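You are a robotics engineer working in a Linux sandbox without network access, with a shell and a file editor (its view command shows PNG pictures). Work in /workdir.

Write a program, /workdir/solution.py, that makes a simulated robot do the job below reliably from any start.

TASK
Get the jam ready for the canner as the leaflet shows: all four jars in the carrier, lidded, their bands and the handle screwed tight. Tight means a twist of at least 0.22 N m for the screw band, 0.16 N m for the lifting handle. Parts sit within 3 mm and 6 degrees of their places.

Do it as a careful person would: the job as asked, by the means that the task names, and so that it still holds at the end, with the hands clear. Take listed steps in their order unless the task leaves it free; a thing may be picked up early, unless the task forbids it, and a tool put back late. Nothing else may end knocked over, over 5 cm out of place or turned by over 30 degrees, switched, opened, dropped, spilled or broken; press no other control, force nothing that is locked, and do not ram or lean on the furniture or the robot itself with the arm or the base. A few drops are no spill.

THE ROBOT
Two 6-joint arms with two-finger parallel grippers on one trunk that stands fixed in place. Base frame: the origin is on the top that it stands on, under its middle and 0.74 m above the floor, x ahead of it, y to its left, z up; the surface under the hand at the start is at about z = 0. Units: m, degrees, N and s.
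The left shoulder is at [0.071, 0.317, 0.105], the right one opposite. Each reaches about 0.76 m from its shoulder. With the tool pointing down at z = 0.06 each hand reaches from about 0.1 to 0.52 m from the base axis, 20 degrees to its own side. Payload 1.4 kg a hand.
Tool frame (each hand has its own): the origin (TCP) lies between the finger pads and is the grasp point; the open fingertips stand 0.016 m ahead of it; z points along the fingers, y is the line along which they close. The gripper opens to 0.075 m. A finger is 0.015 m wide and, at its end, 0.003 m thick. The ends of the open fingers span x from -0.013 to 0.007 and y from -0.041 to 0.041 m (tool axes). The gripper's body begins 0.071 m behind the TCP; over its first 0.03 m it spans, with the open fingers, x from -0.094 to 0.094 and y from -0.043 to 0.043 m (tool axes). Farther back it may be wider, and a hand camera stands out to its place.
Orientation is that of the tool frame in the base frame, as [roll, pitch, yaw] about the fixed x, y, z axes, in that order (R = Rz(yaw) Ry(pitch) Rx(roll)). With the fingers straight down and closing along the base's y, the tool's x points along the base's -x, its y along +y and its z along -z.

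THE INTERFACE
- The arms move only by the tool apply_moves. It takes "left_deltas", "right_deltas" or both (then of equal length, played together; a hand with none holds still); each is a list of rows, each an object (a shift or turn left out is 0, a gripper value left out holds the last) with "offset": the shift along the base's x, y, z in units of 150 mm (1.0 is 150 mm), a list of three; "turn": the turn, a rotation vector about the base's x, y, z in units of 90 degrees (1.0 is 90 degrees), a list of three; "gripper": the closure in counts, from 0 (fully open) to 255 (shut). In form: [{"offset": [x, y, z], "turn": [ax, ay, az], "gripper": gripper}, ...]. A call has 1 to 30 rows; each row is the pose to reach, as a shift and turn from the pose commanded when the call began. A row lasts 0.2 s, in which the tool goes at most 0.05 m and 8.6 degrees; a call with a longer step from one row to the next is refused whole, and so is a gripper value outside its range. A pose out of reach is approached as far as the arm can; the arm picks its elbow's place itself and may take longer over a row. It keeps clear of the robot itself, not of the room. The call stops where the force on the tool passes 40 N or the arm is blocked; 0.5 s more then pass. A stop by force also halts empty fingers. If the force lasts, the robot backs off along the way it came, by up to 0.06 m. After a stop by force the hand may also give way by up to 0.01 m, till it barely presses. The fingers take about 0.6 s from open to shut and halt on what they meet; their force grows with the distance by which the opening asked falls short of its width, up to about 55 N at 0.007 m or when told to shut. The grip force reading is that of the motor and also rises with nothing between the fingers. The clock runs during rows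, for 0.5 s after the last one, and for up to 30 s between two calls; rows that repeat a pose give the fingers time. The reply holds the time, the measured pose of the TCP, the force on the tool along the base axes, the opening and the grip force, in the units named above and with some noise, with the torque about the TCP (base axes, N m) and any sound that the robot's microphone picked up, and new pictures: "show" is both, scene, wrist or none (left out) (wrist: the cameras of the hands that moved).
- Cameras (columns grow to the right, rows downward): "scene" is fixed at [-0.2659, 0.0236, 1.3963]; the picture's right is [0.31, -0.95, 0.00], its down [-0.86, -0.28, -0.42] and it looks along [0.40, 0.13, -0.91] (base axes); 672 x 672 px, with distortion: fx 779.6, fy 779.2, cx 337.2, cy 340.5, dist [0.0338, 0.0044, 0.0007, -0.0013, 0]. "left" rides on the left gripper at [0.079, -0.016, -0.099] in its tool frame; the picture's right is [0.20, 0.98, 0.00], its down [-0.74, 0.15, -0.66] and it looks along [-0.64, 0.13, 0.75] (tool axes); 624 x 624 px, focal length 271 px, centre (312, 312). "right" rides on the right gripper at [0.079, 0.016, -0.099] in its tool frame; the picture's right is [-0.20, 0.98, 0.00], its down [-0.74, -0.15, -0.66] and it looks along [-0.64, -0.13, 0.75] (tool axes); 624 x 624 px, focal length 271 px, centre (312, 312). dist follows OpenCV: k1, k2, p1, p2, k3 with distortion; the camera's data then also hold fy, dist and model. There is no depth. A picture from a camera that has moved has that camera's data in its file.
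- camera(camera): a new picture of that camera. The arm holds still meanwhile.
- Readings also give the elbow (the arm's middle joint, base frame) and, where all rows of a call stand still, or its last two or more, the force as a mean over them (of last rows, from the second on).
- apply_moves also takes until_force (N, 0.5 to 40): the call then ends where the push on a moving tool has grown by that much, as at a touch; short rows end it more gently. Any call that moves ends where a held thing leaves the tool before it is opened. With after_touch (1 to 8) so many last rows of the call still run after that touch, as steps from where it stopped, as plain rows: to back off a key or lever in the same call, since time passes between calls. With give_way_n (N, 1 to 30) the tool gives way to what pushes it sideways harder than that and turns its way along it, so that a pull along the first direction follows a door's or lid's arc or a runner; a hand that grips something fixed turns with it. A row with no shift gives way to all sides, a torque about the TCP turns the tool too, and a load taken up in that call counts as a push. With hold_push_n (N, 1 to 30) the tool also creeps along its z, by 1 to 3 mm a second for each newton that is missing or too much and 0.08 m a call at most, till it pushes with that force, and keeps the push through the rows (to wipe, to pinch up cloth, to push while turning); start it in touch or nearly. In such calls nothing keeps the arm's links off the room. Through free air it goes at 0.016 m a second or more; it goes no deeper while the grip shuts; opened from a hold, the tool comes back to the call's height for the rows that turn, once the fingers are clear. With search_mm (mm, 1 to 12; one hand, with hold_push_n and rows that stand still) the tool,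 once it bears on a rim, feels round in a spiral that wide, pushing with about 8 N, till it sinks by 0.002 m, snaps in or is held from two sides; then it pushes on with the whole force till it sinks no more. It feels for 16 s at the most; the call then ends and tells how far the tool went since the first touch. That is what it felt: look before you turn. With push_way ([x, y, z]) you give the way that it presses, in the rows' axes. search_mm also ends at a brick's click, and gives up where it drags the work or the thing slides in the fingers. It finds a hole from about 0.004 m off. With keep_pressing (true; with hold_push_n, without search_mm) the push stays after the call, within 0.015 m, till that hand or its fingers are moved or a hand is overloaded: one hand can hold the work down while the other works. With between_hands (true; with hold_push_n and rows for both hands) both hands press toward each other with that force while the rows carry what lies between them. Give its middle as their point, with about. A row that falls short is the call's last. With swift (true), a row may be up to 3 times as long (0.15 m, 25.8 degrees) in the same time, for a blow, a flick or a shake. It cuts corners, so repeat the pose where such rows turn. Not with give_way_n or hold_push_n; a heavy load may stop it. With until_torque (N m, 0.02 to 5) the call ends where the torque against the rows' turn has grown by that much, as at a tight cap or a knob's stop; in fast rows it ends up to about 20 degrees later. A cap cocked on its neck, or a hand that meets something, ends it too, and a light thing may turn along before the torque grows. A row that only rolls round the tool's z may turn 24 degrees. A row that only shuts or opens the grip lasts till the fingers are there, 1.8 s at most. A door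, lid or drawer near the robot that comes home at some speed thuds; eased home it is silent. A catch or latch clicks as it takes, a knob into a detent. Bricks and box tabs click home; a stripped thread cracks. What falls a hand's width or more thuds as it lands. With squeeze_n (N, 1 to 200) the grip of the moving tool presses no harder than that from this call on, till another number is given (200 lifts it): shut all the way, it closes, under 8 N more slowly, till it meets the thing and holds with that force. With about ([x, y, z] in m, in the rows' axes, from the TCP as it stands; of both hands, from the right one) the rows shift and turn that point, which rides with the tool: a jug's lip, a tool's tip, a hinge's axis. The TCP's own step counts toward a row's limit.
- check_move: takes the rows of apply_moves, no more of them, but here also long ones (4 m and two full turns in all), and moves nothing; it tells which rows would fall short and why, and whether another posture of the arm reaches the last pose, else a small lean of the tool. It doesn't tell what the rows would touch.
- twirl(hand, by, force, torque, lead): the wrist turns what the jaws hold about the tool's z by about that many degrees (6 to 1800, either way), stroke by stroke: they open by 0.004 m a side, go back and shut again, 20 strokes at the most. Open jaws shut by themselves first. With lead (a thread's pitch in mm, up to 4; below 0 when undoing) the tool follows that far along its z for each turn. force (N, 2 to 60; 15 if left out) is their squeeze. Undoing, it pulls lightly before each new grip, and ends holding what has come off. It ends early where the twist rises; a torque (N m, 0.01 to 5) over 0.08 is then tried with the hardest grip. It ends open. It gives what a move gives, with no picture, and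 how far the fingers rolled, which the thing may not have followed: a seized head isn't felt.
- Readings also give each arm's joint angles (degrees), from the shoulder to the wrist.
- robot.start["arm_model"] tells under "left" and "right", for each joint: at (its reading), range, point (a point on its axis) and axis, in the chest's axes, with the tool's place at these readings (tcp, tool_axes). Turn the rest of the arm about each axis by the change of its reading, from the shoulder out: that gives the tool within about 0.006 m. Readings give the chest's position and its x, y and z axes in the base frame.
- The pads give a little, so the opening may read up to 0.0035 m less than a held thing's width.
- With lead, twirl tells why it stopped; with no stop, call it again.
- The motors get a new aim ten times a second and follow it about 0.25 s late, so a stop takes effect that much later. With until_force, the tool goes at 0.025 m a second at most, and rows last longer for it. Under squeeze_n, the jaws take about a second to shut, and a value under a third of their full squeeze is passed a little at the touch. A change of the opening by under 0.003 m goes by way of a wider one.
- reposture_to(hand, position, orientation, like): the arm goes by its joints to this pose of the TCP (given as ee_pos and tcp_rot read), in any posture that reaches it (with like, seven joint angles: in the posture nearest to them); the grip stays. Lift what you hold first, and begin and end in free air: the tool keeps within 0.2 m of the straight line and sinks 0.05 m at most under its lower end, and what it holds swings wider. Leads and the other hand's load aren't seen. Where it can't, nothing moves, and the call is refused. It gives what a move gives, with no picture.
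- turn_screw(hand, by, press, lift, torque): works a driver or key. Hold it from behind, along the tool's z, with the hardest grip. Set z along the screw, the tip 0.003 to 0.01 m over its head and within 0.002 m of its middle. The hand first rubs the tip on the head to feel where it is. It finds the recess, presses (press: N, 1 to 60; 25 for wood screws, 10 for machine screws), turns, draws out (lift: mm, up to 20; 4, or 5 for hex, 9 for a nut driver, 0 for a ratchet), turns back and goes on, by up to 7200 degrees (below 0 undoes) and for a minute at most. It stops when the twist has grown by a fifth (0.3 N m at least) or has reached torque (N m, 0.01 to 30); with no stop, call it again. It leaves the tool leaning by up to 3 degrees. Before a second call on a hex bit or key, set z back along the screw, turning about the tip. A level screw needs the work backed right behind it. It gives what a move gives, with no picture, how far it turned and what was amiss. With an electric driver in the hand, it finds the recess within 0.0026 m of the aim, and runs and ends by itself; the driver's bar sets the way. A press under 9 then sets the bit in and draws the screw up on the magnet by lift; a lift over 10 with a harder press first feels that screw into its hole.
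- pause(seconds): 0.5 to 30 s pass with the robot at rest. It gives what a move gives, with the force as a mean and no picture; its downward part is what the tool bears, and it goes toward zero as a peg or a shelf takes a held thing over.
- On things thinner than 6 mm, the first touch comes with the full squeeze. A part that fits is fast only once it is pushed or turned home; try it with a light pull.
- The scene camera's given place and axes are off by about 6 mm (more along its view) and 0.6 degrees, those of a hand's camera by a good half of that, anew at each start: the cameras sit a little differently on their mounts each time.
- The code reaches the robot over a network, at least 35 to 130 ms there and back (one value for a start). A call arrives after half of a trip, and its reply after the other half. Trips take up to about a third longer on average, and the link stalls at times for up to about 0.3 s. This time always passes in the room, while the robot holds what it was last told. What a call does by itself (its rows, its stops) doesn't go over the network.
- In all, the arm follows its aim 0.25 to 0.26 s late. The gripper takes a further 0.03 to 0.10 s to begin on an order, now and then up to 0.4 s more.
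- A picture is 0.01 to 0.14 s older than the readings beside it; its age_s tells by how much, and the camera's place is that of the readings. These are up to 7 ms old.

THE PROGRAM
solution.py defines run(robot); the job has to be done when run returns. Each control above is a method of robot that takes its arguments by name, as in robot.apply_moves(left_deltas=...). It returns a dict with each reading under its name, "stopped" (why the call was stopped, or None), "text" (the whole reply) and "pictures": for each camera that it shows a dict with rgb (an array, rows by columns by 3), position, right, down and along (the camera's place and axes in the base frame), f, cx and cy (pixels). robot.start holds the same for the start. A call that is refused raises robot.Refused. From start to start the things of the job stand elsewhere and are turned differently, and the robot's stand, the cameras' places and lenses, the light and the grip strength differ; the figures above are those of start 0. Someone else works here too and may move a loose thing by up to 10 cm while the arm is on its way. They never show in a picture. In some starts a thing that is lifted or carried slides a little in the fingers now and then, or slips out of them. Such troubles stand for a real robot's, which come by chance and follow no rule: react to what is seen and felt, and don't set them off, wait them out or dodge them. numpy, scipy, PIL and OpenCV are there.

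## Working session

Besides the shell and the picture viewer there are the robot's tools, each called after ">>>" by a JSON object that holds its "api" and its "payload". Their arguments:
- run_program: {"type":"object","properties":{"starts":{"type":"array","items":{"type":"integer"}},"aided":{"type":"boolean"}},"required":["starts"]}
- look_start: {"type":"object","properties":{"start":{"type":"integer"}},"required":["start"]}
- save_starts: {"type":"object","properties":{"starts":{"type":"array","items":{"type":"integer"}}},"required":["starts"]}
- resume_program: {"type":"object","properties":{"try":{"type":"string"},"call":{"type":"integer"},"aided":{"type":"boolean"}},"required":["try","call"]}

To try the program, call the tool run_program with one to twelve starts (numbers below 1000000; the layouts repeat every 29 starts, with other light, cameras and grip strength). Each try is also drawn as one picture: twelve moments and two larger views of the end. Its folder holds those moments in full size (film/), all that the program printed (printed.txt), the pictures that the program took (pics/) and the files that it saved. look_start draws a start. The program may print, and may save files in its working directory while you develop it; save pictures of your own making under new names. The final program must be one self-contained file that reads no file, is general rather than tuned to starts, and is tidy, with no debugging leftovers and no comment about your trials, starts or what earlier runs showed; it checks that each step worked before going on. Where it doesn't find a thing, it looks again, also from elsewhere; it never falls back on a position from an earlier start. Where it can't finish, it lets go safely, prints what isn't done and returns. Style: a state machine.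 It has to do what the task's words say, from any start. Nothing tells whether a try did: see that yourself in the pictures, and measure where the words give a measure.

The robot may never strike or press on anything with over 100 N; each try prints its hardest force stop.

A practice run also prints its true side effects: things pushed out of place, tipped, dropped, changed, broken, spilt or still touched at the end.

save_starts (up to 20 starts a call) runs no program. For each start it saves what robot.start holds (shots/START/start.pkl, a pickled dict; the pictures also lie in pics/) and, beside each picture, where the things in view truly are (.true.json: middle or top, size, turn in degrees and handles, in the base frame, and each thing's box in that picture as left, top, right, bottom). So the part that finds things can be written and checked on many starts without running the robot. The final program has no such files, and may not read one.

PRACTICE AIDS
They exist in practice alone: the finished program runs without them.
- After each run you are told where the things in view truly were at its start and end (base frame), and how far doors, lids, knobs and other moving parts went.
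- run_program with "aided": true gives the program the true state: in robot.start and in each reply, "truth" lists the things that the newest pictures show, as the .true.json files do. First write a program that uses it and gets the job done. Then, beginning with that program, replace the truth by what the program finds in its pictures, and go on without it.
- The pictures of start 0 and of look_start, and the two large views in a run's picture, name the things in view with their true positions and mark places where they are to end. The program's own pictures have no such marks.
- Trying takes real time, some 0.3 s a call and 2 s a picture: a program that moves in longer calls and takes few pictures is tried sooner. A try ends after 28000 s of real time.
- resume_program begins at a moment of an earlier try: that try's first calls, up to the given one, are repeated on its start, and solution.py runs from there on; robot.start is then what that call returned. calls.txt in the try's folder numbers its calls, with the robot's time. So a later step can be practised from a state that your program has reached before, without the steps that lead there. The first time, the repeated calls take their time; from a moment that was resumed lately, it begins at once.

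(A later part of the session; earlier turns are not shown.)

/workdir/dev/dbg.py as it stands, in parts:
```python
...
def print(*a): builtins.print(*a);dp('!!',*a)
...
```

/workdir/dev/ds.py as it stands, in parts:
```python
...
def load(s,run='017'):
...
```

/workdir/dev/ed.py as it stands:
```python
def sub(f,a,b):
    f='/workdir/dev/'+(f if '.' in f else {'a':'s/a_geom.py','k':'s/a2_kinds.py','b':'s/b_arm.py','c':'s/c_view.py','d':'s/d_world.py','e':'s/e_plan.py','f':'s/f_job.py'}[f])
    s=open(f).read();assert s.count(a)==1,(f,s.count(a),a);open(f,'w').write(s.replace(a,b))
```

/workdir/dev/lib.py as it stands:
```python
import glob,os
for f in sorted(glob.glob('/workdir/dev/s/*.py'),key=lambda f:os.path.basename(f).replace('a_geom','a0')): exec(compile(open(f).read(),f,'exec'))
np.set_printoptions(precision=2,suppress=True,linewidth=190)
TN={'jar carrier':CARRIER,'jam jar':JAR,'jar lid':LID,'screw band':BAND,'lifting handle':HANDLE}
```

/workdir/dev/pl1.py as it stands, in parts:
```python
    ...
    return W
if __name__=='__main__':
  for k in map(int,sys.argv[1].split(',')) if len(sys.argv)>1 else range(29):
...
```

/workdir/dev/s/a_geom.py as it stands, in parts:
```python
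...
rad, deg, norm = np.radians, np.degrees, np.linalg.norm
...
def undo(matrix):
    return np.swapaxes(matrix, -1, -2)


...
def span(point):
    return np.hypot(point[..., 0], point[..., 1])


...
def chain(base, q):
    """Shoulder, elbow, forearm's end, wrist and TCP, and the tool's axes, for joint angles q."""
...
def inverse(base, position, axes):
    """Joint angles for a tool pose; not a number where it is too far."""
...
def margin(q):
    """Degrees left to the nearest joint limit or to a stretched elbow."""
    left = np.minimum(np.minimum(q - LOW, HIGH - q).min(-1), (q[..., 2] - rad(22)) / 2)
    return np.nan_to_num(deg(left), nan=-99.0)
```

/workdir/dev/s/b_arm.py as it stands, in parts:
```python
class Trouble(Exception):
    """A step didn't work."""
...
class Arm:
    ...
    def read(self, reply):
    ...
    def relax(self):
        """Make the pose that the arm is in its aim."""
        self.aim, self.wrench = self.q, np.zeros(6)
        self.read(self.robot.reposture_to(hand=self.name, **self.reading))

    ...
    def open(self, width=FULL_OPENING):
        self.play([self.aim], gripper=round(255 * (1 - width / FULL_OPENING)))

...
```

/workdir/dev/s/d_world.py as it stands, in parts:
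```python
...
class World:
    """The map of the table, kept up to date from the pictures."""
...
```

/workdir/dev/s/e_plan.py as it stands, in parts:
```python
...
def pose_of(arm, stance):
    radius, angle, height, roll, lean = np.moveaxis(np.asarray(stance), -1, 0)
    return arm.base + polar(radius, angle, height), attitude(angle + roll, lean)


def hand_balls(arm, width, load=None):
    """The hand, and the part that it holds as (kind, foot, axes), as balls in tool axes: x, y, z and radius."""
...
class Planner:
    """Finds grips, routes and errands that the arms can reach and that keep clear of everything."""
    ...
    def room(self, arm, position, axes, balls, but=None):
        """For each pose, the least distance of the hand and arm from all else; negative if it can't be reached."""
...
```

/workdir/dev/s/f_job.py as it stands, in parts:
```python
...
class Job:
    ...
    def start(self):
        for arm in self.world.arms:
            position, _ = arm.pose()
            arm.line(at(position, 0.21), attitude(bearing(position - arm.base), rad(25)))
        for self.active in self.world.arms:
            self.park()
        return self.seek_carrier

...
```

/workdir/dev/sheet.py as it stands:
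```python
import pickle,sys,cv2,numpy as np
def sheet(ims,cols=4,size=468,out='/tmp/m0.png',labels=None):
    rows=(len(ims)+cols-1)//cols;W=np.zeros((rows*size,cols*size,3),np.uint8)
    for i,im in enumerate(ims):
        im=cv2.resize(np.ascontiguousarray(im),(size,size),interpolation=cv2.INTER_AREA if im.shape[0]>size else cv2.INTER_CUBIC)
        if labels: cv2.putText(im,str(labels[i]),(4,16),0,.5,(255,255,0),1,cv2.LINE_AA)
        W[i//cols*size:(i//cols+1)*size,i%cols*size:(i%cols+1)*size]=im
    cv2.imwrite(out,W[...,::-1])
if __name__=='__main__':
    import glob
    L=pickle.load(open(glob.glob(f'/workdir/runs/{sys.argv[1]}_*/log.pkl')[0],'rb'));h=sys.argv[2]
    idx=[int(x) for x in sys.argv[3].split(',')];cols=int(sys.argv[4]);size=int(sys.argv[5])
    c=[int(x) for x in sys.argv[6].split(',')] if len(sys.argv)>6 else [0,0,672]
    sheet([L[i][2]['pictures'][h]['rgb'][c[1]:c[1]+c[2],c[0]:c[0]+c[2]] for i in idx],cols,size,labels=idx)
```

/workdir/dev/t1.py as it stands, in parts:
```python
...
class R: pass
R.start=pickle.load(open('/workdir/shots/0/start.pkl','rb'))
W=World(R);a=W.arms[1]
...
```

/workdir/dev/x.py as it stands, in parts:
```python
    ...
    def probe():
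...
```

>>> {"api": "run_program", "payload": {"starts": [0,19], "aided": true}}

```text
start 0: the program ran to its end; ended at 37 s after 319 calls; force stops 0; side effects: none; picture: runs/020_start0/film.png
truly, at the start (base frame, m): jar carrier middle [0.398, 0.18, 0.013], turned 118.0 degrees; jam jar middle [0.167, 0.367, 0.035], turned -18.0 degrees; jar lid middle [0.543, -0.195, 0.008], turned 119.0 degrees; jam jar middle [0.156, 0.493, 0.035], turned -76.0 degrees; jar lid middle [0.178, -0.282, 0.008], turned -1.0 degrees; jam jar middle [0.329, 0.447, 0.035], turned -39.0 degrees; jar lid middle [0.155, 0.22, 0.008], turned 96.0 degrees; jam jar middle [0.451, 0.488, 0.035], turned 93.0 degrees; jar lid middle [0.194, 0.146, 0.008], turned -97.0 degrees; screw band middle [0.527, -0.013, 0.011], turned -105.0 degrees; screw band middle [0.239, -0.125, 0.011], turned 137.0 degrees; screw band middle [0.175, -0.025, 0.011], turned 152.0 degrees; screw band middle [0.307, -0.286, 0.011], turned 69.0 degrees; lifting handle middle [0.244, 0.437, 0.062], turned 107.0 degrees; handle holder middle [0.323, 0.59, 0.014], turned -90.0 degrees
truly, at the end (base frame, m): jar carrier middle [0.398, 0.18, 0.013], turned 118.0 degrees; jam jar middle [0.167, 0.367, 0.035], turned -18.0 degrees; jar lid middle [0.543, -0.195, 0.008], turned 119.0 degrees; jam jar middle [0.156, 0.493, 0.035], turned -76.0 degrees; jar lid middle [0.178, -0.282, 0.008], turned -1.0 degrees; jam jar middle [0.329, 0.447, 0.035], turned -39.0 degrees; jar lid middle [0.155, 0.22, 0.008], turned 96.0 degrees; jam jar middle [0.451, 0.488, 0.035], turned 93.0 degrees; jar lid middle [0.194, 0.146, 0.008], turned -97.0 degrees; screw band middle [0.527, -0.013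, 0.011], turned -105.0 degrees; screw band middle [0.239, -0.125, 0.011], turned 137.0 degrees; screw band middle [0.175, -0.025, 0.011], turned 152.0 degrees; screw band middle [0.307, -0.286, 0.011], turned 69.0 degrees; lifting handle middle [0.244, 0.437, 0.062], turned 107.0 degrees; handle holder middle [0.323, 0.59, 0.014], turned -90.0 degrees

start 19: the program ran to its end; ended at 29 s after 331 calls; force stops 0; side effects: none; picture: runs/020_start19/film.png
truly, at the start (base frame, m): jar carrier middle [0.281, -0.192, 0.013], turned 107.0 degrees; jam jar middle [0.267, 0.02, 0.035], turned -83.0 degrees; jar lid middle [0.444, -0.387, 0.008], turned -84.0 degrees; jam jar middle [0.407, 0.063, 0.035], turned 31.0 degrees; jar lid middle [0.144, -0.369, 0.008], turned -134.0 degrees; jam jar middle [0.134, 0.073, 0.035], turned -165.0 degrees; jar lid middle [0.308, -0.399, 0.008], turned -66.0 degrees; jam jar middle [0.226, 0.122, 0.035], turned 78.0 degrees; jar lid middle [0.163, -0.513, 0.008], turned 38.0 degrees; screw band middle [0.16, -0.666, 0.011], turned 6.0 degrees; screw band middle [0.306, -0.523, 0.011], turned 60.0 degrees; screw band middle [0.393, -0.533, 0.011], turned -108.0 degrees; screw band middle [0.338, -0.646, 0.011], turned 42.0 degrees; lifting handle middle [0.071, -0.111, 0.062], turned -78.0 degrees; handle holder middle [0.323, 0.19, 0.014], turned -90.0 degrees; leaflet middle [0.645, -0.286, 0.133], turned -75.0 degrees
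truly, at the end (base frame, m): jar carrier middle [0.281, -0.192, 0.013], turned 107.0 degrees; jam jar middle [0.267, 0.02, 0.035], turned -83.0 degrees; jar lid middle [0.444, -0.387, 0.008], turned -84.0 degrees; jam jar middle [0.407, 0.063, 0.035], turned 31.0 degrees; jar lid middle [0.144, -0.369, 0.008], turned -134.0 degrees; jam jar middle [0.134, 0.073, 0.035], turned -165.0 degrees; jar lid middle [0.308, -0.399, 0.008], turned -66.0 degrees; jam jar middle [0.226, 0.122, 0.035], turned 78.0 degrees; jar lid middle [0.163, -0.513, 0.008], turned 38.0 degrees; screw band middle [0.16, -0.666, 0.011], turned 6.0 degrees; screw band middle [0.306, -0.523, 0.011], turned 60.0 degrees; screw band middle [0.393, -0.533, 0.011], turned -108.0 degrees; screw band middle [0.338, -0.646, 0.011], turned 42.0 degrees; lifting handle middle [0.071, -0.111, 0.062], turned -78.0 degrees; handle holder middle [0.323, 0.19, 0.014], turned -90.0 degrees; leaflet middle [0.645, -0.286, 0.133], turned -75.0 degrees
```

```bash
cd /workdir/dev; python - <<'E'
import pickle,collections,re
w,R=pickle.load(open('/workdir/runs/020_start0/probe.pkl','rb'))
print(w,len(R))
for S,t in R[:6]: print(S[0].round(2),len(S),t[:500])
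c=collections.Counter(m for S,t in R for m in set(re.findall(r'row \d+: ([^;]*);',t)));print(c)
E
```

```text
0.075 319
[ 0.27 -1.19  0.12  0.85 -0.15] 19 left hand would fall short: row 19 (row 19: the arm would meet the robot's body; short by 0.012 m and 0.0 degrees; no clear posture reaches the last pose from here)
[ 0.27 -1.71  0.05 -0.66  0.17] 24 left hand would fall short: row 1, 2, 3, 4, 5, 6, 7, 8, 9, 10, 11, 12, 13, 14, 15, 16, 17, 18, 19, 20, 21, 22, 23, 24 (row 1: the arm would meet the robot's body; short by 0.373 m and 83.0 degrees; no clear posture reaches the last pose from here)
[ 0.27  1.2   0.12 -1.35 -0.07] 19 left hand would fall short: row 18, 19 (row 18: the arm would meet the robot's body; short by 0.008 m and 0.0 degrees; no clear posture reaches the last pose from here)
[ 0.27  0.83  0.17 -0.64  0.06] 13 every row is in reach
[ 0.27 -1.57  0.05  1.23  0.47] 21 left hand would fall short: row 1, 2, 3, 4, 5, 6, 7, 8, 9, 10, 11, 12, 13, 14, 15, 16, 17, 18, 19, 20, 21 (row 1: the arm would meet the robot's body; short by 0.344 m and 19.0 degrees; no clear posture reaches the last pose from here)
[ 0.27 -0.32  0.22  0.05  0.5 ] 17 every row is in reach
Counter({"the arm would meet the robot's body": 247, 'joint 4 at its end (1 is at the shoulder)': 5, 'joint 6 at its end (1 is at the shoulder)': 2})
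```

```bash
cd /workdir/dev; cat > t2.py <<'E'
exec(open('lib.py').read())
import pickle,re,types
W=World(types.SimpleNamespace(start=pickle.load(open('/workdir/shots/0/start.pkl','rb'))));a=W.arms[0]
B=[];OK=[]
for s in (0,19):
  for S,t in pickle.load(open(f'/workdir/runs/020_start{s}/probe.pkl','rb'))[1]:
    m=re.search(r"\(row (\d+): the arm would meet the robot's body; short by ([\d.]+)",t)
    if m and int(m[1])>1: st=S[int(m[1])-1].copy();st[0]+=float(m[2]);B.append(st)
    elif 'every' in t: OK.append(S[-1])
B=np.array(B);OK=np.array(OK);print(len(B),len(OK))
balls=hand_balls(a,.075)
def own(S):
    P,R=pose_of(a,S);h=P[:,None]+balls[:,:3]@undo(R)
    g=np.maximum(span(h-a.base)-.05,h[...,2]-.2)-balls[:,3];m=(span(h)-.065-balls[:,3]).min(1)
    return g.min(1),g.argmin(1),m,h
if __name__=='__main__':
  g,k,m,h=own(B)
  for i in np.lexsort((B[:,3],B[:,2]))[::4]:
    print('r %3.0f b %4.0f z %3.0f roll %4.0f lean %3.0f'%(B[i,0]*1e3,deg(B[i,1]),B[i,2]*1e3,deg(B[i,3]),deg(B[i,4])),'own %3.0f'%(g[i]*1e3),'ball',balls[k[i]]*1e3,'z %.0f'%(h[i,k[i],2]*1e3),'mast %.0f'%(m[i]*1e3),deg(inverse(a.base,*pose_of(a,B[i]))).round()[1:3])
E
python t2.py
```

```text
428 157
r 150 b   56 z  20 roll -105 lean  23 own  47 ball [-94.  -49.5 -71.    0. ] z 122 mast 311 [-19. 144.]
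r 134 b   18 z  20 roll  -97 lean   7 own  28 ball [  8.  -62.5 -71.    0. ] z 90 mast 228 [-29. 149.]
r 130 b   46 z  20 roll  -94 lean   4 own  21 ball [  8.  -62.5 -71.    0. ] z 90 mast 276 [-30. 150.]
r 143 b  -44 z  20 roll  -84 lean   7 own  30 ball [  8.  -62.5 -71.    0. ] z 90 mast 107 [-26. 148.]
r 132 b    8 z  20 roll  -67 lean  28 own  10 ball [  8.  -62.5 -71.    0. ] z 79 mast 241 [-34. 152.]
r 123 b    3 z  20 roll  -59 lean   8 own  13 ball [  8.  -62.5 -71.    0. ] z 89 mast 216 [-31. 150.]
r 138 b   60 z  20 roll  -52 lean  32 own  11 ball [  8.  -62.5 -71.    0. ] z 76 mast 299 [-39. 155.]
r 126 b  -10 z  20 roll  -45 lean   1 own   3 ball [ 79. -16. -99.  20.] z 118 mast 197 [-22. 146.]
r 155 b   46 z  20 roll  -37 lean  15 own  10 ball [ 79. -16. -99.  20.] z 95 mast 300 [-27. 148.]
r 151 b    1 z  20 roll  -34 lean  -0 own  12 ball [ 79. -16. -99.  20.] z 119 mast 241 [-13. 141.]
r 181 b   35 z  20 roll  -28 lean  18 own  18 ball [ 79. -16. -99.  20.] z 90 mast 305 [-23. 147.]
r 190 b  -54 z  20 roll  -25 lean  19 own  22 ball [ 79. -16. -99.  20.] z 89 mast 90 [-22. 146.]
r 177 b   -2 z  20 roll  -16 lean   6 own  17 ball [ 79. -16. -99.  20.] z 109 mast 247 [-13. 140.]
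r 196 b  -69 z  20 roll   -9 lean  14 own  24 ball [ 79. -16. -99.  20.] z 97 mast 40 [-16. 142.]
r 173 b   29 z  20 roll   -4 lean   4 own  18 ball [ 79. -16. -99.  20.] z 114 mast 277 [-11. 138.]
r 170 b    3 z  20 roll    5 lean   5 own  18 ball [ 79. -16. -99.  20.] z 112 mast 231 [-13. 140.]
r 151 b   46 z  20 roll    8 lean  -0 own  10 ball [ 79. -16. -99.  20.] z 119 mast 275 [-12. 140.]
r 100 b   32 z  20 roll   19 lean -18 own  -0 ball [ 79. -16. -99.  20.] z 139 mast 250 [ -4. 140.]
r 132 b   83 z  20 roll   34 lean -17 own  40 ball [ 79. -16. -99.  20.] z 138 mast 327 [ -1. 136.]
r 145 b   64 z  20 roll   44 lean  -5 own  50 ball [ 20.  30. -86.  16.] z 107 mast 318 [-11. 140.]
r 149 b   50 z  20 roll   49 lean  29 own  25 ball [ 20.  30. -86.  16.] z 86 mast 271 [-37. 154.]
r 107 b  -12 z  20 roll   57 lean  -7 own  11 ball [ 20.  30. -86.  16.] z 108 mast 169 [-21. 148.]
r 175 b   82 z  20 roll   68 lean  31 own  52 ball [  8.   62.5 -71.    0. ] z 77 mast 343 [-22. 147.]
r 130 b   40 z  20 roll   72 lean  -4 own  22 ball [  8.   62.5 -71.    0. ] z 91 mast 297 [-21. 147.]
r 129 b   18 z  20 roll   83 lean  -7 own  18 ball [  8.   62.5 -71.    0. ] z 91 mast 263 [-22. 148.]
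r 125 b  -53 z  20 roll   90 lean -19 own  15 ball [  8.   62.5 -71.    0. ] z 90 mast 111 [-14. 148.]
r 166 b   62 z  20 roll  105 lean   7 own  61 ball [-43.  50. -71.   0.] z 96 mast 342 [-21. 145.]
r 134 b  -23 z  50 roll -105 lean -17 own  20 ball [  8.  -62.5 -71.    0. ] z 120 mast 124 [-25. 146.]
r 131 b   -4 z  50 roll -100 lean  17 own  29 ball [-43. -50. -71.   0.] z 131 mast 202 [-30. 142.]
r 255 b  -78 z  50 roll  -94 lean  -5 own 143 ball [  8.  -62.5 -71.    0. ] z 121 mast -48 [  0. 123.]
r 129 b   57 z  50 roll  -87 lean  -4 own  16 ball [  8.  -62.5 -71.    0. ] z 121 mast 303 [-27. 143.]
r 136 b   49 z  50 roll  -71 lean  14 own  19 ball [  8.  -62.5 -71.    0. ] z 117 mast 304 [-32. 143.]
r 142 b    2 z  50 roll  -66 lean  33 own  18 ball [  8.  -62.5 -71.    0. ] z 105 mast 237 [-32. 145.]
r 125 b  -16 z  50 roll  -57 lean   6 own  17 ball [  8.  -62.5 -71.    0. ] z 120 mast 168 [-31. 143.]
r 129 b   52 z  50 roll  -47 lean  20 own   9 ball [ 20. -30. -86.  16.] z 124 mast 290 [-40. 147.]
r 141 b  -61 z  50 roll  -44 lean  -2 own  16 ball [ 79. -16. -99.  20.] z 152 mast 47 [-18. 137.]
r 173 b   62 z  50 roll  -26 lean  15 own  10 ball [ 79. -16. -99.  20.] z 126 mast 301 [-25. 140.]
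r 175 b   60 z  50 roll  -21 lean  12 own  10 ball [ 79. -16. -99.  20.] z 130 mast 300 [-22. 138.]
r 146 b   66 z  50 roll  -10 lean  -6 own   6 ball [ 79. -16. -99.  20.] z 157 mast 295 [-10. 132.]
r 124 b   33 z  50 roll   -3 lean -13 own   1 ball [ 79. -16. -99.  20.] z 165 mast 265 [ -7. 132.]
r 205 b   80 z  50 roll    8 lean  33 own  23 ball [ 79. -16. -99.  20.] z 89 mast 311 [-37. 150.]
r 172 b  -32 z  50 roll   13 lean  21 own  10 ball [ 79. -16. -99.  20.] z 115 mast 158 [-32. 144.]
r 142 b  -36 z  50 roll   19 lean  17 own  -0 ball [ 79. -16. -99.  20.] z 121 mast 144 [-36. 146.]
r  99 b  -58 z  50 roll   22 lean  -6 own -12 ball [ 79. -16. -99.  20.] z 157 mast 118 [-21. 141.]
r  91 b  -16 z  50 roll   33 lean   2 own -13 ball [  45.    0. -105.   20.] z 153 mast 161 [-34. 145.]
r 132 b   53 z  50 roll   41 lean  18 own  13 ball [ 20.  30. -86.  16.] z 126 mast 258 [-38. 146.]
r 132 b  -46 z  50 roll   47 lean  27 own   8 ball [ 20.  30. -86.  16.] z 117 mast 106 [-43. 149.]
r 140 b  -81 z  50 roll   52 lean  11 own  28 ball [ 20.  30. -86.  16.] z 130 mast 57 [-30. 143.]
r 115 b  -11 z  50 roll   60 lean  -5 own  17 ball [ 20.  30. -86.  16.] z 137 mast 171 [-24. 142.]
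r 131 b  -35 z  50 roll   66 lean  11 own  16 ball [  8.   62.5 -71.    0. ] z 118 mast 102 [-32. 143.]
r 130 b   32 z  50 roll   70 lean   1 own  19 ball [  8.   62.5 -71.    0. ] z 121 mast 271 [-27. 142.]
r 119 b   -2 z  50 roll   75 lean -20 own  20 ball [  7.8  58.3 -53.6   0. ] z 103 mast 225 [-13. 140.]
r 155 b   82 z  50 roll   82 lean -19 own  48 ball [  8.   62.5 -71.    0. ] z 120 mast 336 [-10. 137.]
r 153 b  -73 z  50 roll   88 lean -15 own  42 ball [  8.   62.5 -71.    0. ] z 121 mast 53 [-15. 139.]
r 133 b   23 z  50 roll   95 lean  13 own  28 ball [  8.   62.5 -71.    0. ] z 117 mast 266 [-31. 143.]
r 140 b  -26 z  50 roll  110 lean   3 own  32 ball [-43.  50. -71.   0.] z 123 mast 160 [-31. 144.]
r 121 b  -34 z  90 roll -102 lean  -2 own  14 ball [  8.  -62.5 -71.    0. ] z 161 mast 115 [-35. 137.]
r 118 b   56 z  90 roll  -93 lean   2 own   8 ball [  8.  -62.5 -71.    0. ] z 161 mast 282 [-35. 136.]
r 121 b   17 z  90 roll  -84 lean  27 own  14 ball [  8.  -62.5 -71.    0. ] z 150 mast 243 [-33. 135.]
r 116 b   45 z  90 roll  -81 lean  -1 own   3 ball [  8.  -62.5 -71.    0. ] z 161 mast 278 [-32. 136.]
r 116 b  -28 z  90 roll  -79 lean  -1 own   4 ball [  8.  -62.5 -71.    0. ] z 161 mast 126 [-32. 135.]
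r 127 b   13 z  90 roll  -71 lean  28 own   7 ball [  8.  -62.5 -71.    0. ] z 149 mast 245 [-35. 137.]
r 113 b   34 z  90 roll  -64 lean   0 own   7 ball [  8.  -62.5 -71.    0. ] z 161 mast 269 [-31. 135.]
r 123 b   20 z  90 roll  -53 lean  33 own  -4 ball [  8.  -62.5 -71.    0. ] z 145 mast 266 [-43. 140.]
r 115 b  -33 z  90 roll  -47 lean  32 own -10 ball [  8.  -62.5 -71.    0. ] z 146 mast 155 [-47. 141.]
r 107 b  -66 z  90 roll  -41 lean  25 own -17 ball [ 20. -30. -86.  16.] z 160 mast 103 [-49. 141.]
r 110 b   63 z  90 roll  -40 lean  34 own -21 ball [ 20. -30. -86.  16.] z 150 mast 251 [-52. 143.]
r 111 b   17 z  90 roll  -37 lean  20 own -15 ball [ 79. -16. -99.  20.] z 156 mast 242 [-46. 140.]
r 122 b   28 z  90 roll  -30 lean   8 own -23 ball [ 79. -16. -99.  20.] z 177 mast 265 [-32. 135.]
r  97 b   88 z  90 roll  -28 lean -11 own -18 ball [ 79. -16. -99.  20.] z 202 mast 256 [-20. 132.]
r 100 b   10 z  90 roll  -23 lean  -8 own -21 ball [ 79. -16. -99.  20.] z 199 mast 229 [-21. 132.]
r  94 b   23 z  90 roll  -18 lean -20 own -10 ball [ 79. -16. -99.  20.] z 210 mast 250 [-11. 129.]
r 111 b   72 z  90 roll  -15 lean  -3 own -26 ball [ 79. -16. -99.  20.] z 194 mast 257 [-23. 132.]
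r 168 b  -17 z  90 roll  -12 lean  17 own  -7 ball [ 79. -16. -99.  20.] z 161 mast 203 [-30. 134.]
r  98 b   24 z  90 roll   -3 lean -15 own -14 ball [ 79. -16. -99.  20.] z 206 mast 240 [-14. 130.]
r 154 b  -27 z  90 roll    4 lean  17 own -14 ball [ 79. -16. -99.  20.] z 161 mast 169 [-34. 136.]
r  80 b  -11 z  90 roll    7 lean -17 own -12 ball [ 79. -16. -99.  20.] z 208 mast 201 [-17. 132.]
r  74 b  -16 z  90 roll   18 lean  -8 own -21 ball [ 79. -16. -99.  20.] z 199 mast 185 [-27. 135.]
r  79 b  -21 z  90 roll   22 lean -17 own -12 ball [ 79. -16. -99.  20.] z 208 mast 184 [-18. 133.]
r  94 b  -22 z  90 roll   35 lean  14 own -22 ball [ 20.  30. -86.  16.] z 168 mast 148 [-45. 139.]
r 100 b  -43 z  90 roll   43 lean   0 own  -1 ball [ 20.  30. -86.  16.] z 176 mast 137 [-31. 135.]
r 115 b   25 z  90 roll   47 lean  33 own -10 ball [ 20.  30. -86.  16.] z 152 mast 185 [-48. 141.]
r 106 b   79 z  90 roll   58 lean -15 own  16 ball [ 7.  41.5 16.   0. ] z 76 mast 301 [-19. 132.]
r 120 b   80 z  90 roll   68 lean  12 own   4 ball [  8.   62.5 -71.    0. ] z 158 mast 295 [-36. 136.]
r 115 b   82 z  90 roll   71 lean  -5 own   8 ball [  8.   62.5 -71.    0. ] z 161 mast 296 [-28. 134.]
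r 117 b   72 z  90 roll   80 lean  -8 own   7 ball [  8.   62.5 -71.    0. ] z 161 mast 298 [-28. 135.]
r 118 b  -42 z  90 roll   91 lean   2 own   7 ball [  8.   62.5 -71.    0. ] z 161 mast 97 [-35. 136.]
r 121 b   17 z  90 roll  101 lean   6 own  18 ball [  8.   62.5 -71.    0. ] z 160 mast 254 [-35. 136.]
r 124 b  -65 z  90 roll  104 lean -19 own  10 ball [  8.   62.5 -71.    0. ] z 160 mast 87 [-27. 139.]
r 107 b  -65 z 120 roll  -94 lean  -3 own  -4 ball [  8.  -62.5 -71.    0. ] z 191 mast 61 [-35. 131.]
r 108 b   69 z 120 roll  -77 lean  -4 own  -2 ball [  8.  -62.5 -71.    0. ] z 191 mast 285 [-31. 129.]
r 110 b   89 z 120 roll  -73 lean  15 own  -7 ball [  8.  -62.5 -71.    0. ] z 187 mast 282 [-38. 130.]
r 107 b   -1 z 120 roll  -67 lean  -7 own   5 ball [  8.  -62.5 -71.    0. ] z 191 mast 179 [-28. 128.]
r 106 b   81 z 120 roll  -59 lean   1 own   3 ball [ 20. -30. -86.  16.] z 206 mast 276 [-32. 128.]
r  99 b   21 z 120 roll  -48 lean   9 own -11 ball [ 20. -30. -86.  16.] z 202 mast 242 [-39. 130.]
r  91 b  -37 z 120 roll  -32 lean  -6 own   2 ball [ 20. -30. -86.  16.] z 208 mast 115 [-27. 127.]
r  86 b  -40 z 120 roll  -13 lean  -3 own   2 ball [ 79. -16. -99.  20.] z 222 mast 134 [-30. 128.]
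r 156 b  -66 z 120 roll   -3 lean  25 own -27 ball [ 79. -16. -99.  20.] z 176 mast 67 [-41. 133.]
r  72 b   57 z 120 roll    5 lean   2 own -11 ball [ 20.   0. -86.  16.] z 205 mast 206 [-37. 130.]
r  68 b  -51 z 120 roll   16 lean  11 own -18 ball [ 79. -16. -99.  20.] z 202 mast 148 [-47. 133.]
r  86 b  -36 z 120 roll   36 lean  12 own -16 ball [ 20.  30. -86.  16.] z 200 mast 150 [-44. 132.]
r  90 b   27 z 120 roll   42 lean  15 own -18 ball [ 20.  30. -86.  16.] z 198 mast 184 [-45. 132.]
r 101 b   18 z 120 roll   55 lean  15 own -13 ball [  8.   62.5 -71.    0. ] z 186 mast 184 [-42. 131.]
r 101 b  -16 z 120 roll   59 lean  20 own -16 ball [  8.   62.5 -71.    0. ] z 184 mast 123 [-43. 131.]
r 105 b  -23 z 120 roll   65 lean  16 own -13 ball [  8.   62.5 -71.    0. ] z 186 mast 114 [-40. 130.]
r 108 b  -86 z 120 roll   74 lean  -6 own   0 ball [  8.   62.5 -71.    0. ] z 191 mast 77 [-29. 129.]
r 108 b   33 z 120 roll   79 lean  -8 own  -1 ball [  8.   62.5 -71.    0. ] z 191 mast 274 [-29. 129.]
```

```bash
cd /workdir/dev; cat > t3.py <<'E'
exec(open('t2.py').read().replace("__name__=='__main__'","0"))
from scipy.optimize import least_squares
g,k,m,h=own(B);keep=m>.035;B1=B[keep];h1=h[keep]
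print('mast',np.sort(m[~keep]*1e3).round())
def gap(p,h):
    d=h-a.base
    c=np.maximum(span(d)-p[0],d[...,2]-p[1])-balls[:,3]
    b=np.max([abs(d[...,0]-p[5])-p[2],abs(d[...,1])-p[3],d[...,2]-p[4]],0)-balls[:,3]
    return c.min(1),b.min(1)
best=None
for t in range(30):
    p0=np.array([.06,.16,.06,.12,.03,0])*np.random.uniform(.7,1.3,6)
    r=least_squares(lambda p:np.minimum(*gap(p,h1))*1e3,p0,loss='soft_l1',f_scale=4,diff_step=1e-2,x_scale=.01)
    if best is None or r.cost<best.cost: best=r
print(best.x*1e3);c,b=gap(best.x,h1);e=np.minimum(c,b)*1e3
print(np.percentile(e,[0,5,25,50,75,95,99,100]),(b<c).sum())
for i in np.argsort(-e)[:14]: print('r %3.0f b %4.0f z %3.0f roll %4.0f lean %3.0f'%(B1[i,0]*1e3,deg(B1[i,1]),B1[i,2]*1e3,deg(B1[i,3]),deg(B1[i,4])),e[i].round(),c[i]<b[i])
for i in np.argsort(e)[:8]: print('r %3.0f b %4.0f z %3.0f roll %4.0f lean %3.0f'%(B1[i,0]*1e3,deg(B1[i,1]),B1[i,2]*1e3,deg(B1[i,3]),deg(B1[i,4])),e[i].round(),c[i]<b[i])
E
python t3.py
```

```text
428 157
mast [-48.  -3.   8.  19.  31.]
[ 64.92 138.23  31.3  115.22  34.63  16.14]
[-21.89 -11.1   -3.07  -0.27   3.48  17.68  25.45  32.1 ] 60
r 114 b   35 z 120 roll   -0 lean  18 32.0 True
r 118 b  -56 z 120 roll   -8 lean  17 31.0 True
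r 104 b   61 z 120 roll   -4 lean   9 31.0 True
r 111 b    1 z 120 roll  -11 lean  16 28.0 True
r 126 b  -88 z 120 roll   -1 lean  21 26.0 True
r  98 b   24 z  90 roll   -3 lean -15 24.0 True
r  97 b   12 z  90 roll    3 lean  -8 24.0 True
r 104 b   24 z  90 roll  -19 lean  -8 24.0 True
r 111 b   72 z  90 roll  -15 lean  -3 23.0 True
r 110 b  -25 z  90 roll  -24 lean  -0 22.0 True
r  99 b  -52 z  90 roll    6 lean   1 22.0 True
r 118 b   73 z  90 roll  -13 lean   1 21.0 True
r  86 b   -8 z 120 roll   -2 lean  -1 21.0 True
r 126 b   58 z  90 roll  -16 lean   4 20.0 True
r 113 b    7 z  20 roll   39 lean  18 -22.0 True
r  93 b  -70 z  20 roll   32 lean  -3 -22.0 True
r 155 b  -22 z  20 roll  -31 lean  34 -21.0 True
r  97 b  -70 z  50 roll   28 lean   5 -20.0 True
r  85 b   79 z  90 roll   19 lean  29 -20.0 True
r 110 b   63 z  90 roll  -40 lean  34 -20.0 True
r  91 b  -16 z  50 roll   33 lean   2 -19.0 True
r 127 b  -16 z  20 roll  -39 lean  27 -18.0 True
```

```bash
cd /workdir/dev; cat > t3.py <<'E'
exec(open('t2.py').read().replace("__name__=='__main__'","0"))
from scipy.optimize import least_squares
g,k,m,h=own(B);keep=m>.035;B1=B[keep];h1=h[keep]
def ua(S): 
    s,e=chain(a.base,inverse(a.base,*pose_of(a,S)))[0][:2];return s,e
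def gap(p,h,S):
    d=h-a.base;s,e=ua(S)
    c=np.maximum(span(d)-p[0],d[...,2]-p[1])-balls[:,3]
    b=np.max([abs(d[...,0]-p[5])-p[2],abs(d[...,1])-p[3],d[...,2]-p[4]],0)-balls[:,3]
    u=np.min([norm(h-(s+t*(e-s))[:,None],axis=-1) for t in (0,.2,.4,.6)],0)-p[6]-balls[:,3]
    return np.array([c.min(1),b.min(1),u.min(1)])
best=None
for t in range(20):
    p0=np.array([.06,.13,.035,.115,.035,0.015,.05])*np.random.uniform(.8,1.2,7)
    r=least_squares(lambda p:gap(p,h1,B1).min(0)*1e3,p0,loss='soft_l1',f_scale=4,diff_step=1e-2,x_scale=.01)
    if best is None or r.cost<best.cost: best=r
for p in best.x,np.array([.07,.13,.04,.12,.04,.01,.06]):
  print(p*1e3);G=gap(p,h1,B1);e=G.min(0)*1e3
  print(np.percentile(e,[0,5,25,50,75,95,99,100]),np.bincount(G.argmin(0)))
  for i in np.argsort(-e)[:10]: print('r %3.0f b %4.0f z %3.0f roll %4.0f lean %3.0f'%(B1[i,0]*1e3,deg(B1[i,1]),B1[i,2]*1e3,deg(B1[i,3]),deg(B1[i,4])),e[i].round(),G[:,i].argmin())
E
python t3.py
```

```text
428 157
[ 66.39 121.48  31.   115.02  34.65  16.34  34.66]
[-23.36  -9.23  -2.3   -0.09   2.36   9.71  15.03  16.93] [312  62  49]
r 139 b   14 z  20 roll  108 lean  11 17.0 0
r 140 b  -22 z  50 roll  108 lean  -4 17.0 0
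r 140 b  -26 z  50 roll  110 lean   3 16.0 0
r 168 b  -17 z  90 roll  -12 lean  17 15.0 2
r 166 b  -16 z  90 roll   -4 lean  16 15.0 2
r 132 b  -10 z  20 roll   96 lean  19 15.0 0
r 135 b   -8 z  20 roll  102 lean   4 14.0 0
r 165 b  -37 z  90 roll  -15 lean  17 14.0 2
r 175 b   -3 z  90 roll  -11 lean  20 14.0 2
r 135 b  -24 z  50 roll -103 lean   3 14.0 0
[ 70. 130.  40. 120.  40.  10.  60.]
[-35.88 -27.17 -14.92 -11.91  -8.23  -0.92   3.74   4.71] [  5  43 375]
r 140 b  -26 z  50 roll  110 lean   3 5.0 2
r 140 b  -22 z  50 roll  108 lean  -4 5.0 2
r 246 b   90 z  20 roll   -1 lean  31 4.0 1
r 135 b  -24 z  50 roll -103 lean   3 4.0 2
r 139 b   14 z  20 roll  108 lean  11 4.0 2
r 135 b   -8 z  20 roll  102 lean   4 4.0 2
r 131 b  -30 z  20 roll  -84 lean  35 3.0 2
r 134 b   18 z  20 roll  -97 lean   7 3.0 2
r 134 b   36 z  20 roll -100 lean  22 3.0 2
r 131 b  -26 z  20 roll  -88 lean  31 3.0 2
```

```bash
cd /workdir/dev; sed -i 's/for p in best.x,np.array(\[.*\]):/for p in np.array([[.074,.135,.036,.118,.038,.014,.044],[.076,.14,.036,.118,.038,.014,.046]]):/; s/for t in range(20)/for t in range(1)/' t3.py; python t3.py
python - <<'E'
from ed import sub
sub('e','''        own = np.maximum(span(hand - arm.base) - 0.05, hand[..., 2] - 0.2) - balls[:, 3]
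        return np.where(margin(q) > 3, np.minimum((gaps - radii).min(-1), own.min(-1)), -1.0)
''','''        column = np.maximum(span(hand - arm.base) - 0.074, hand[..., 2] - 0.135)
        plate = (abs(hand - arm.base - [0.014, 0, 0]) - [0.036, 0.118, 0.038]).max(-1)
        upper_arm = norm(hand - links[1][..., None, :], axis=-1) - 0.05
        own = np.min([column, plate, upper_arm], 0) - balls[:, 3]
        return np.where(margin(q) > 3, np.minimum((gaps - radii).min(-1), own.min(-1)), -1.0)
''')
E
cat > t4.py <<'E'
exec(open('t2.py').read().replace("__name__=='__main__'","0"))
W.belief.x[W.carrier]=[2,0,0]
P=Planner(W);e=P.room(a,*pose_of(a,B),balls)*1e3;e=e[e>-900];print(np.percentile(e,[0,5,25,50,75,90,95,99,100]))
E
python t4.py
```

```text
428 157
[ 74. 135.  36. 118.  38.  14.  44.]
[-30.97 -17.09 -11.32  -8.28  -4.82   1.79   7.18   9.31] [324  51  48]
r 139 b   14 z  20 roll  108 lean  11 9.0 0
r 140 b  -22 z  50 roll  108 lean  -4 9.0 0
r 140 b  -26 z  50 roll  110 lean   3 8.0 0
r 134 b   36 z  20 roll -100 lean  22 7.0 1
r 132 b  -10 z  20 roll   96 lean  19 7.0 0
r 135 b   -8 z  20 roll  102 lean   4 7.0 0
r 135 b  -24 z  50 roll -103 lean   3 7.0 0
r 168 b  -17 z  90 roll  -12 lean  17 6.0 2
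r 246 b   90 z  20 roll   -1 lean  31 6.0 1
r 166 b  -16 z  90 roll   -4 lean  16 6.0 2
[ 76. 140.  36. 118.  38.  14.  46.]
[-32.97 -19.88 -13.58 -10.64  -6.2    0.46   5.71   7.31] [334  43  46]
r 139 b   14 z  20 roll  108 lean  11 7.0 0
r 140 b  -22 z  50 roll  108 lean  -4 7.0 0
r 134 b   36 z  20 roll -100 lean  22 6.0 0
r 140 b  -26 z  50 roll  110 lean   3 6.0 0
r 246 b   90 z  20 roll   -1 lean  31 6.0 1
r 132 b  -10 z  20 roll   96 lean  19 5.0 0
r 135 b   -8 z  20 roll  102 lean   4 5.0 0
r 135 b  -24 z  50 roll -103 lean   3 5.0 0
r 153 b   47 z  20 roll  102 lean   5 5.0 1
r 175 b   82 z  20 roll   68 lean  31 4.0 1
428 157
[-48.12 -17.28 -10.52  -7.66  -3.17   1.83   7.28  18.59  21.36]
```

```bash
cd /workdir/dev; python - <<'E'
from ed import sub
sub('e','''        upper_arm = norm(hand - links[1][..., None, :], axis=-1) - 0.05
        own = np.min([column, plate, upper_arm], 0) - balls[:, 3]
''','''        own = np.min([column, plate, *(norm(hand - link[..., None, :], axis=-1) - 0.046 for link in links[:2])], 0) - balls[:, 3]
''')
sub('b','''            if reply["stopped"]:
                self.relax()
                raise Trouble(f"the {self.name} arm was stopped: {reply['stopped']}")
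''','''            if reply["stopped"] or "out of reach" in reply["text"]:
                self.relax()
                raise Trouble(f"the {self.name} arm was stopped: {reply['stopped'] or 'out of reach'}")
''')
E
python t4.py; (python pl1.py 0,1,2,3,4,5,6,7,8,9,10,11,12,13,14 > /tmp/p1.txt & python pl1.py 15,16,17,18,19,20,21,22,23,24,25,26,27,28 > /tmp/p2.txt; wait); cat /tmp/p1.txt /tmp/p2.txt
cat > vs.py <<'E'
# vs.py run_start call,call,... cols size : contact sheet of logged views
import pickle,sys,cv2,numpy as np
from sheet import sheet
L,V=pickle.load(open(f'/workdir/runs/{sys.argv[1]}/log.pkl','rb'))
want=sys.argv[2].split(',')
S=[v for v in V if str(v['call']) in want or v['state'] in want]
ims=[np.pad(cv2.imdecode(v['jpg'],1),((0,184),(0,0),(0,0))) for v in S][:int(sys.argv[5]) if len(sys.argv)>5 else 99]
cols=int(sys.argv[3]);size=int(sys.argv[4]);h=size*440//624
W=np.zeros(((len(ims)+cols-1)//cols*h,cols*size,3),np.uint8)
for i,(im,v) in enumerate(zip(ims,S)):
    im=cv2.resize(im[:440],(size,h),interpolation=cv2.INTER_AREA if size<624 else cv2.INTER_CUBIC);cv2.putText(im,f"{v['call']} {v['state']}",(4,14),0,.45,(255,255,0),1,cv2.LINE_AA)
    W[i//cols*h:(i//cols+1)*h,i%cols*size:(i%cols+1)*size]=im
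cv2.imwrite('/tmp/m0.png',W[...,::-1])
E
python vs.py 019_start0 45,55,64,71 2 624
```

```text
428 157
[-48.12 -17.45 -11.4   -8.2   -4.33  -0.5    2.72   7.36   9.31]
0 13  jL15 jL15 jL15 jL-12 lL15 lR29 >R29 lL15 >R-12 lL15 bL15/180 bL15/180 bL29/160 >R15 bL15/180 hL22/160 31s
1 13  jL15 jL15 jL15 jL15 lR15 lR15 lR15 lR15 bR15/180 bL15/180 bR15/100 bR15/90 hL22/160 23s
2 13  jL15 jL15 jL15 >R35 jL15 lL15 lL15 lL22 >R15 lL15 bL15/180 bL22/180 >R15 bL15/180 >R15 bL15/180 hL29/160 28s
3 13  jL15 jL15 jL15 jL15 lL15 lL15 lL15 lL22 bL22/180 bL22/180 >R15 bL15/180 >R0 bL15/180 hL15/160 27s
4 13  jL15 jL15 jL15 jL8 lL15 lR15 lR22 lL29 bL15/180 bL15/180 >R29 bL15/180 FAIL band [array([ 0.16, -0.32])] hL22/160 29s
5 13  jL22 jL15 jL15 jL15 lR15 lL15 lL15 lR22 bR15/180 bR22/120 bR22/120 >R15 bL15/140 hL22/100 25s
6 13  jL15 jL15 jL15 jL0 lL15 lL15 lL22 lL29 bL15/180 bL15/180 bL15/180 >R15 bL15/180 hL15/180 23s
7 13  jL15 jL15 jL15 jL15 lL15 lL15 lR29 >R15 lL15 bL15/180 bL22/180 >R15 bL15/180 >R15 bL22/140 hL22/140 31s
8 13  jL15 jL15 jL15 jL35 lL15 lL15 lL15 >R15 lL15 bL15/180 bL15/180 bL15/180 bL15/180 hL15/160 25s
9 13  jR15 jR15 jR15 >L15 jR8 lR15 lR15 lR8 lR-24 bR15/180 bR15/180 bR15/180 >R22 bR8/80 hR15/160 32s
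10 13  jL15 jL15 jL15 jL15 lL15 lL15 lL22 lL22 bL15/180 bL15/180 bL15/180 >R15 bL15/180 hL15/160 27s
11 12  jL29 jL22 jL15 jL8 lR15 lR22 lL15 lL22 bL15/180 bR15/160 bR22/100 >R15 bL22/120 (unknown) 27s
12 13  jL15 jL15 jL15 jL22 lL15 lL15 lL15 >R22 lL15 bL15/180 bL15/180 bL15/180 bL22/180 hL35/160 25s
13 13  jL15 jL15 jL15 jL22 lL15 lL15 >R15 lL15 FAIL lid [array([0.13, 0.23])] bL15/180 bL15/180 >R15 bL15/180 bL35/180 hL15/160 27s
14 13  jL15 jL15 jL15 jL22 lL15 lL15 lL35 >R29 lL15 bL15/180 bL15/180 bL22/180 >R15 bL15/180 hL15/160 29s
15 13  jL15 jL15 jL15 jL22 lL15 lL15 lL22 lL35 bL15/180 >R15 bL15/180 >R15 bL15/180 >R22 bL15/180 hL22/160 25s
16 13  jR15 jL22 jL29 jL35 lR15 lR15 lR15 lR22 bR15/180 bR15/180 bR15/180 bR15/180 hL22/100 23s
17 13  jL15 jL15 jL15 jL22 lR15 lR15 lR15 >R-12 lR15 bR15/180 bR15/140 bR15/120 bR15/100 hL15/160 24s
18 12  jL15 jL15 jL15 jL0 lL15 lL29 >R15 lL15 (unknown) bL15/180 bL15/180 bL15/180 >R15 bL15/180 hL15/160 21s
19 13  jR15 jR15 jR15 jR22 lR15 lR15 lR15 FAIL lid [array([ 0.14, -0.37])] bR15/180 bR15/180 bR15/180 bR15/180 hR22/160 22s
20 13  jL15 jL15 jL15 jL15 lL15 lR29 lL22 >R-24 lL8 bL15/180 bL15/180 >R15 bL15/180 >R15 bL15/180 hL15/160 26s
21 13  jL15 jL15 jL15 jL22 lL15 lL15 >R15 lL15 >R15 lL15 bL15/180 bL22/180 bL22/180 >R35 bL15/180 hL35/160 23s
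22 12  jL15 jL15 jL15 jL-12 lL15 lL15 >R15 lL15 (unknown) bL15/180 bL29/160 >R15 bL15/180 >R-24 bL15/180 hL22/140 20s
23 13  jL15 jL8 jL15 jL35 lR15 lR15 lR15 lR22 bR22/160 bR15/180 bR15/160 bR22/120 hL22/140 28s
24 13  jL15 jL15 jL15 jL15 lL15 lL15 lL15 lL15 bL15/180 >R15 bL15/180 >R15 bL15/180 >R15 bL15/140 hL22/140 31s
25 13  jL15 jL15 jL15 jL-12 lL15 lL15 lL15 lL22 bL15/180 bL22/180 >R15 bL15/180 >R-24 bL15/180 hL22/160 29s
26 12  jL15 jL15 jL15 (unknown) lL15 lL15 >R15 lL15 lL29 bL15/180 bL29/160 bL22/180 >R15 bL15/180 hL22/160 24s
27 13  jL15 jL15 jL15 jL15 lR15 lR15 lR22 lR29 bR15/180 bR15/160 bR22/120 >R15 bL15/180 hL15/160 28s
28 13  jL15 jL15 jL15 jL29 lL15 lL15 lL8 lL8 bL15/180 bL15/180 bL8/180 bL15/80 hL15/160 29s
```

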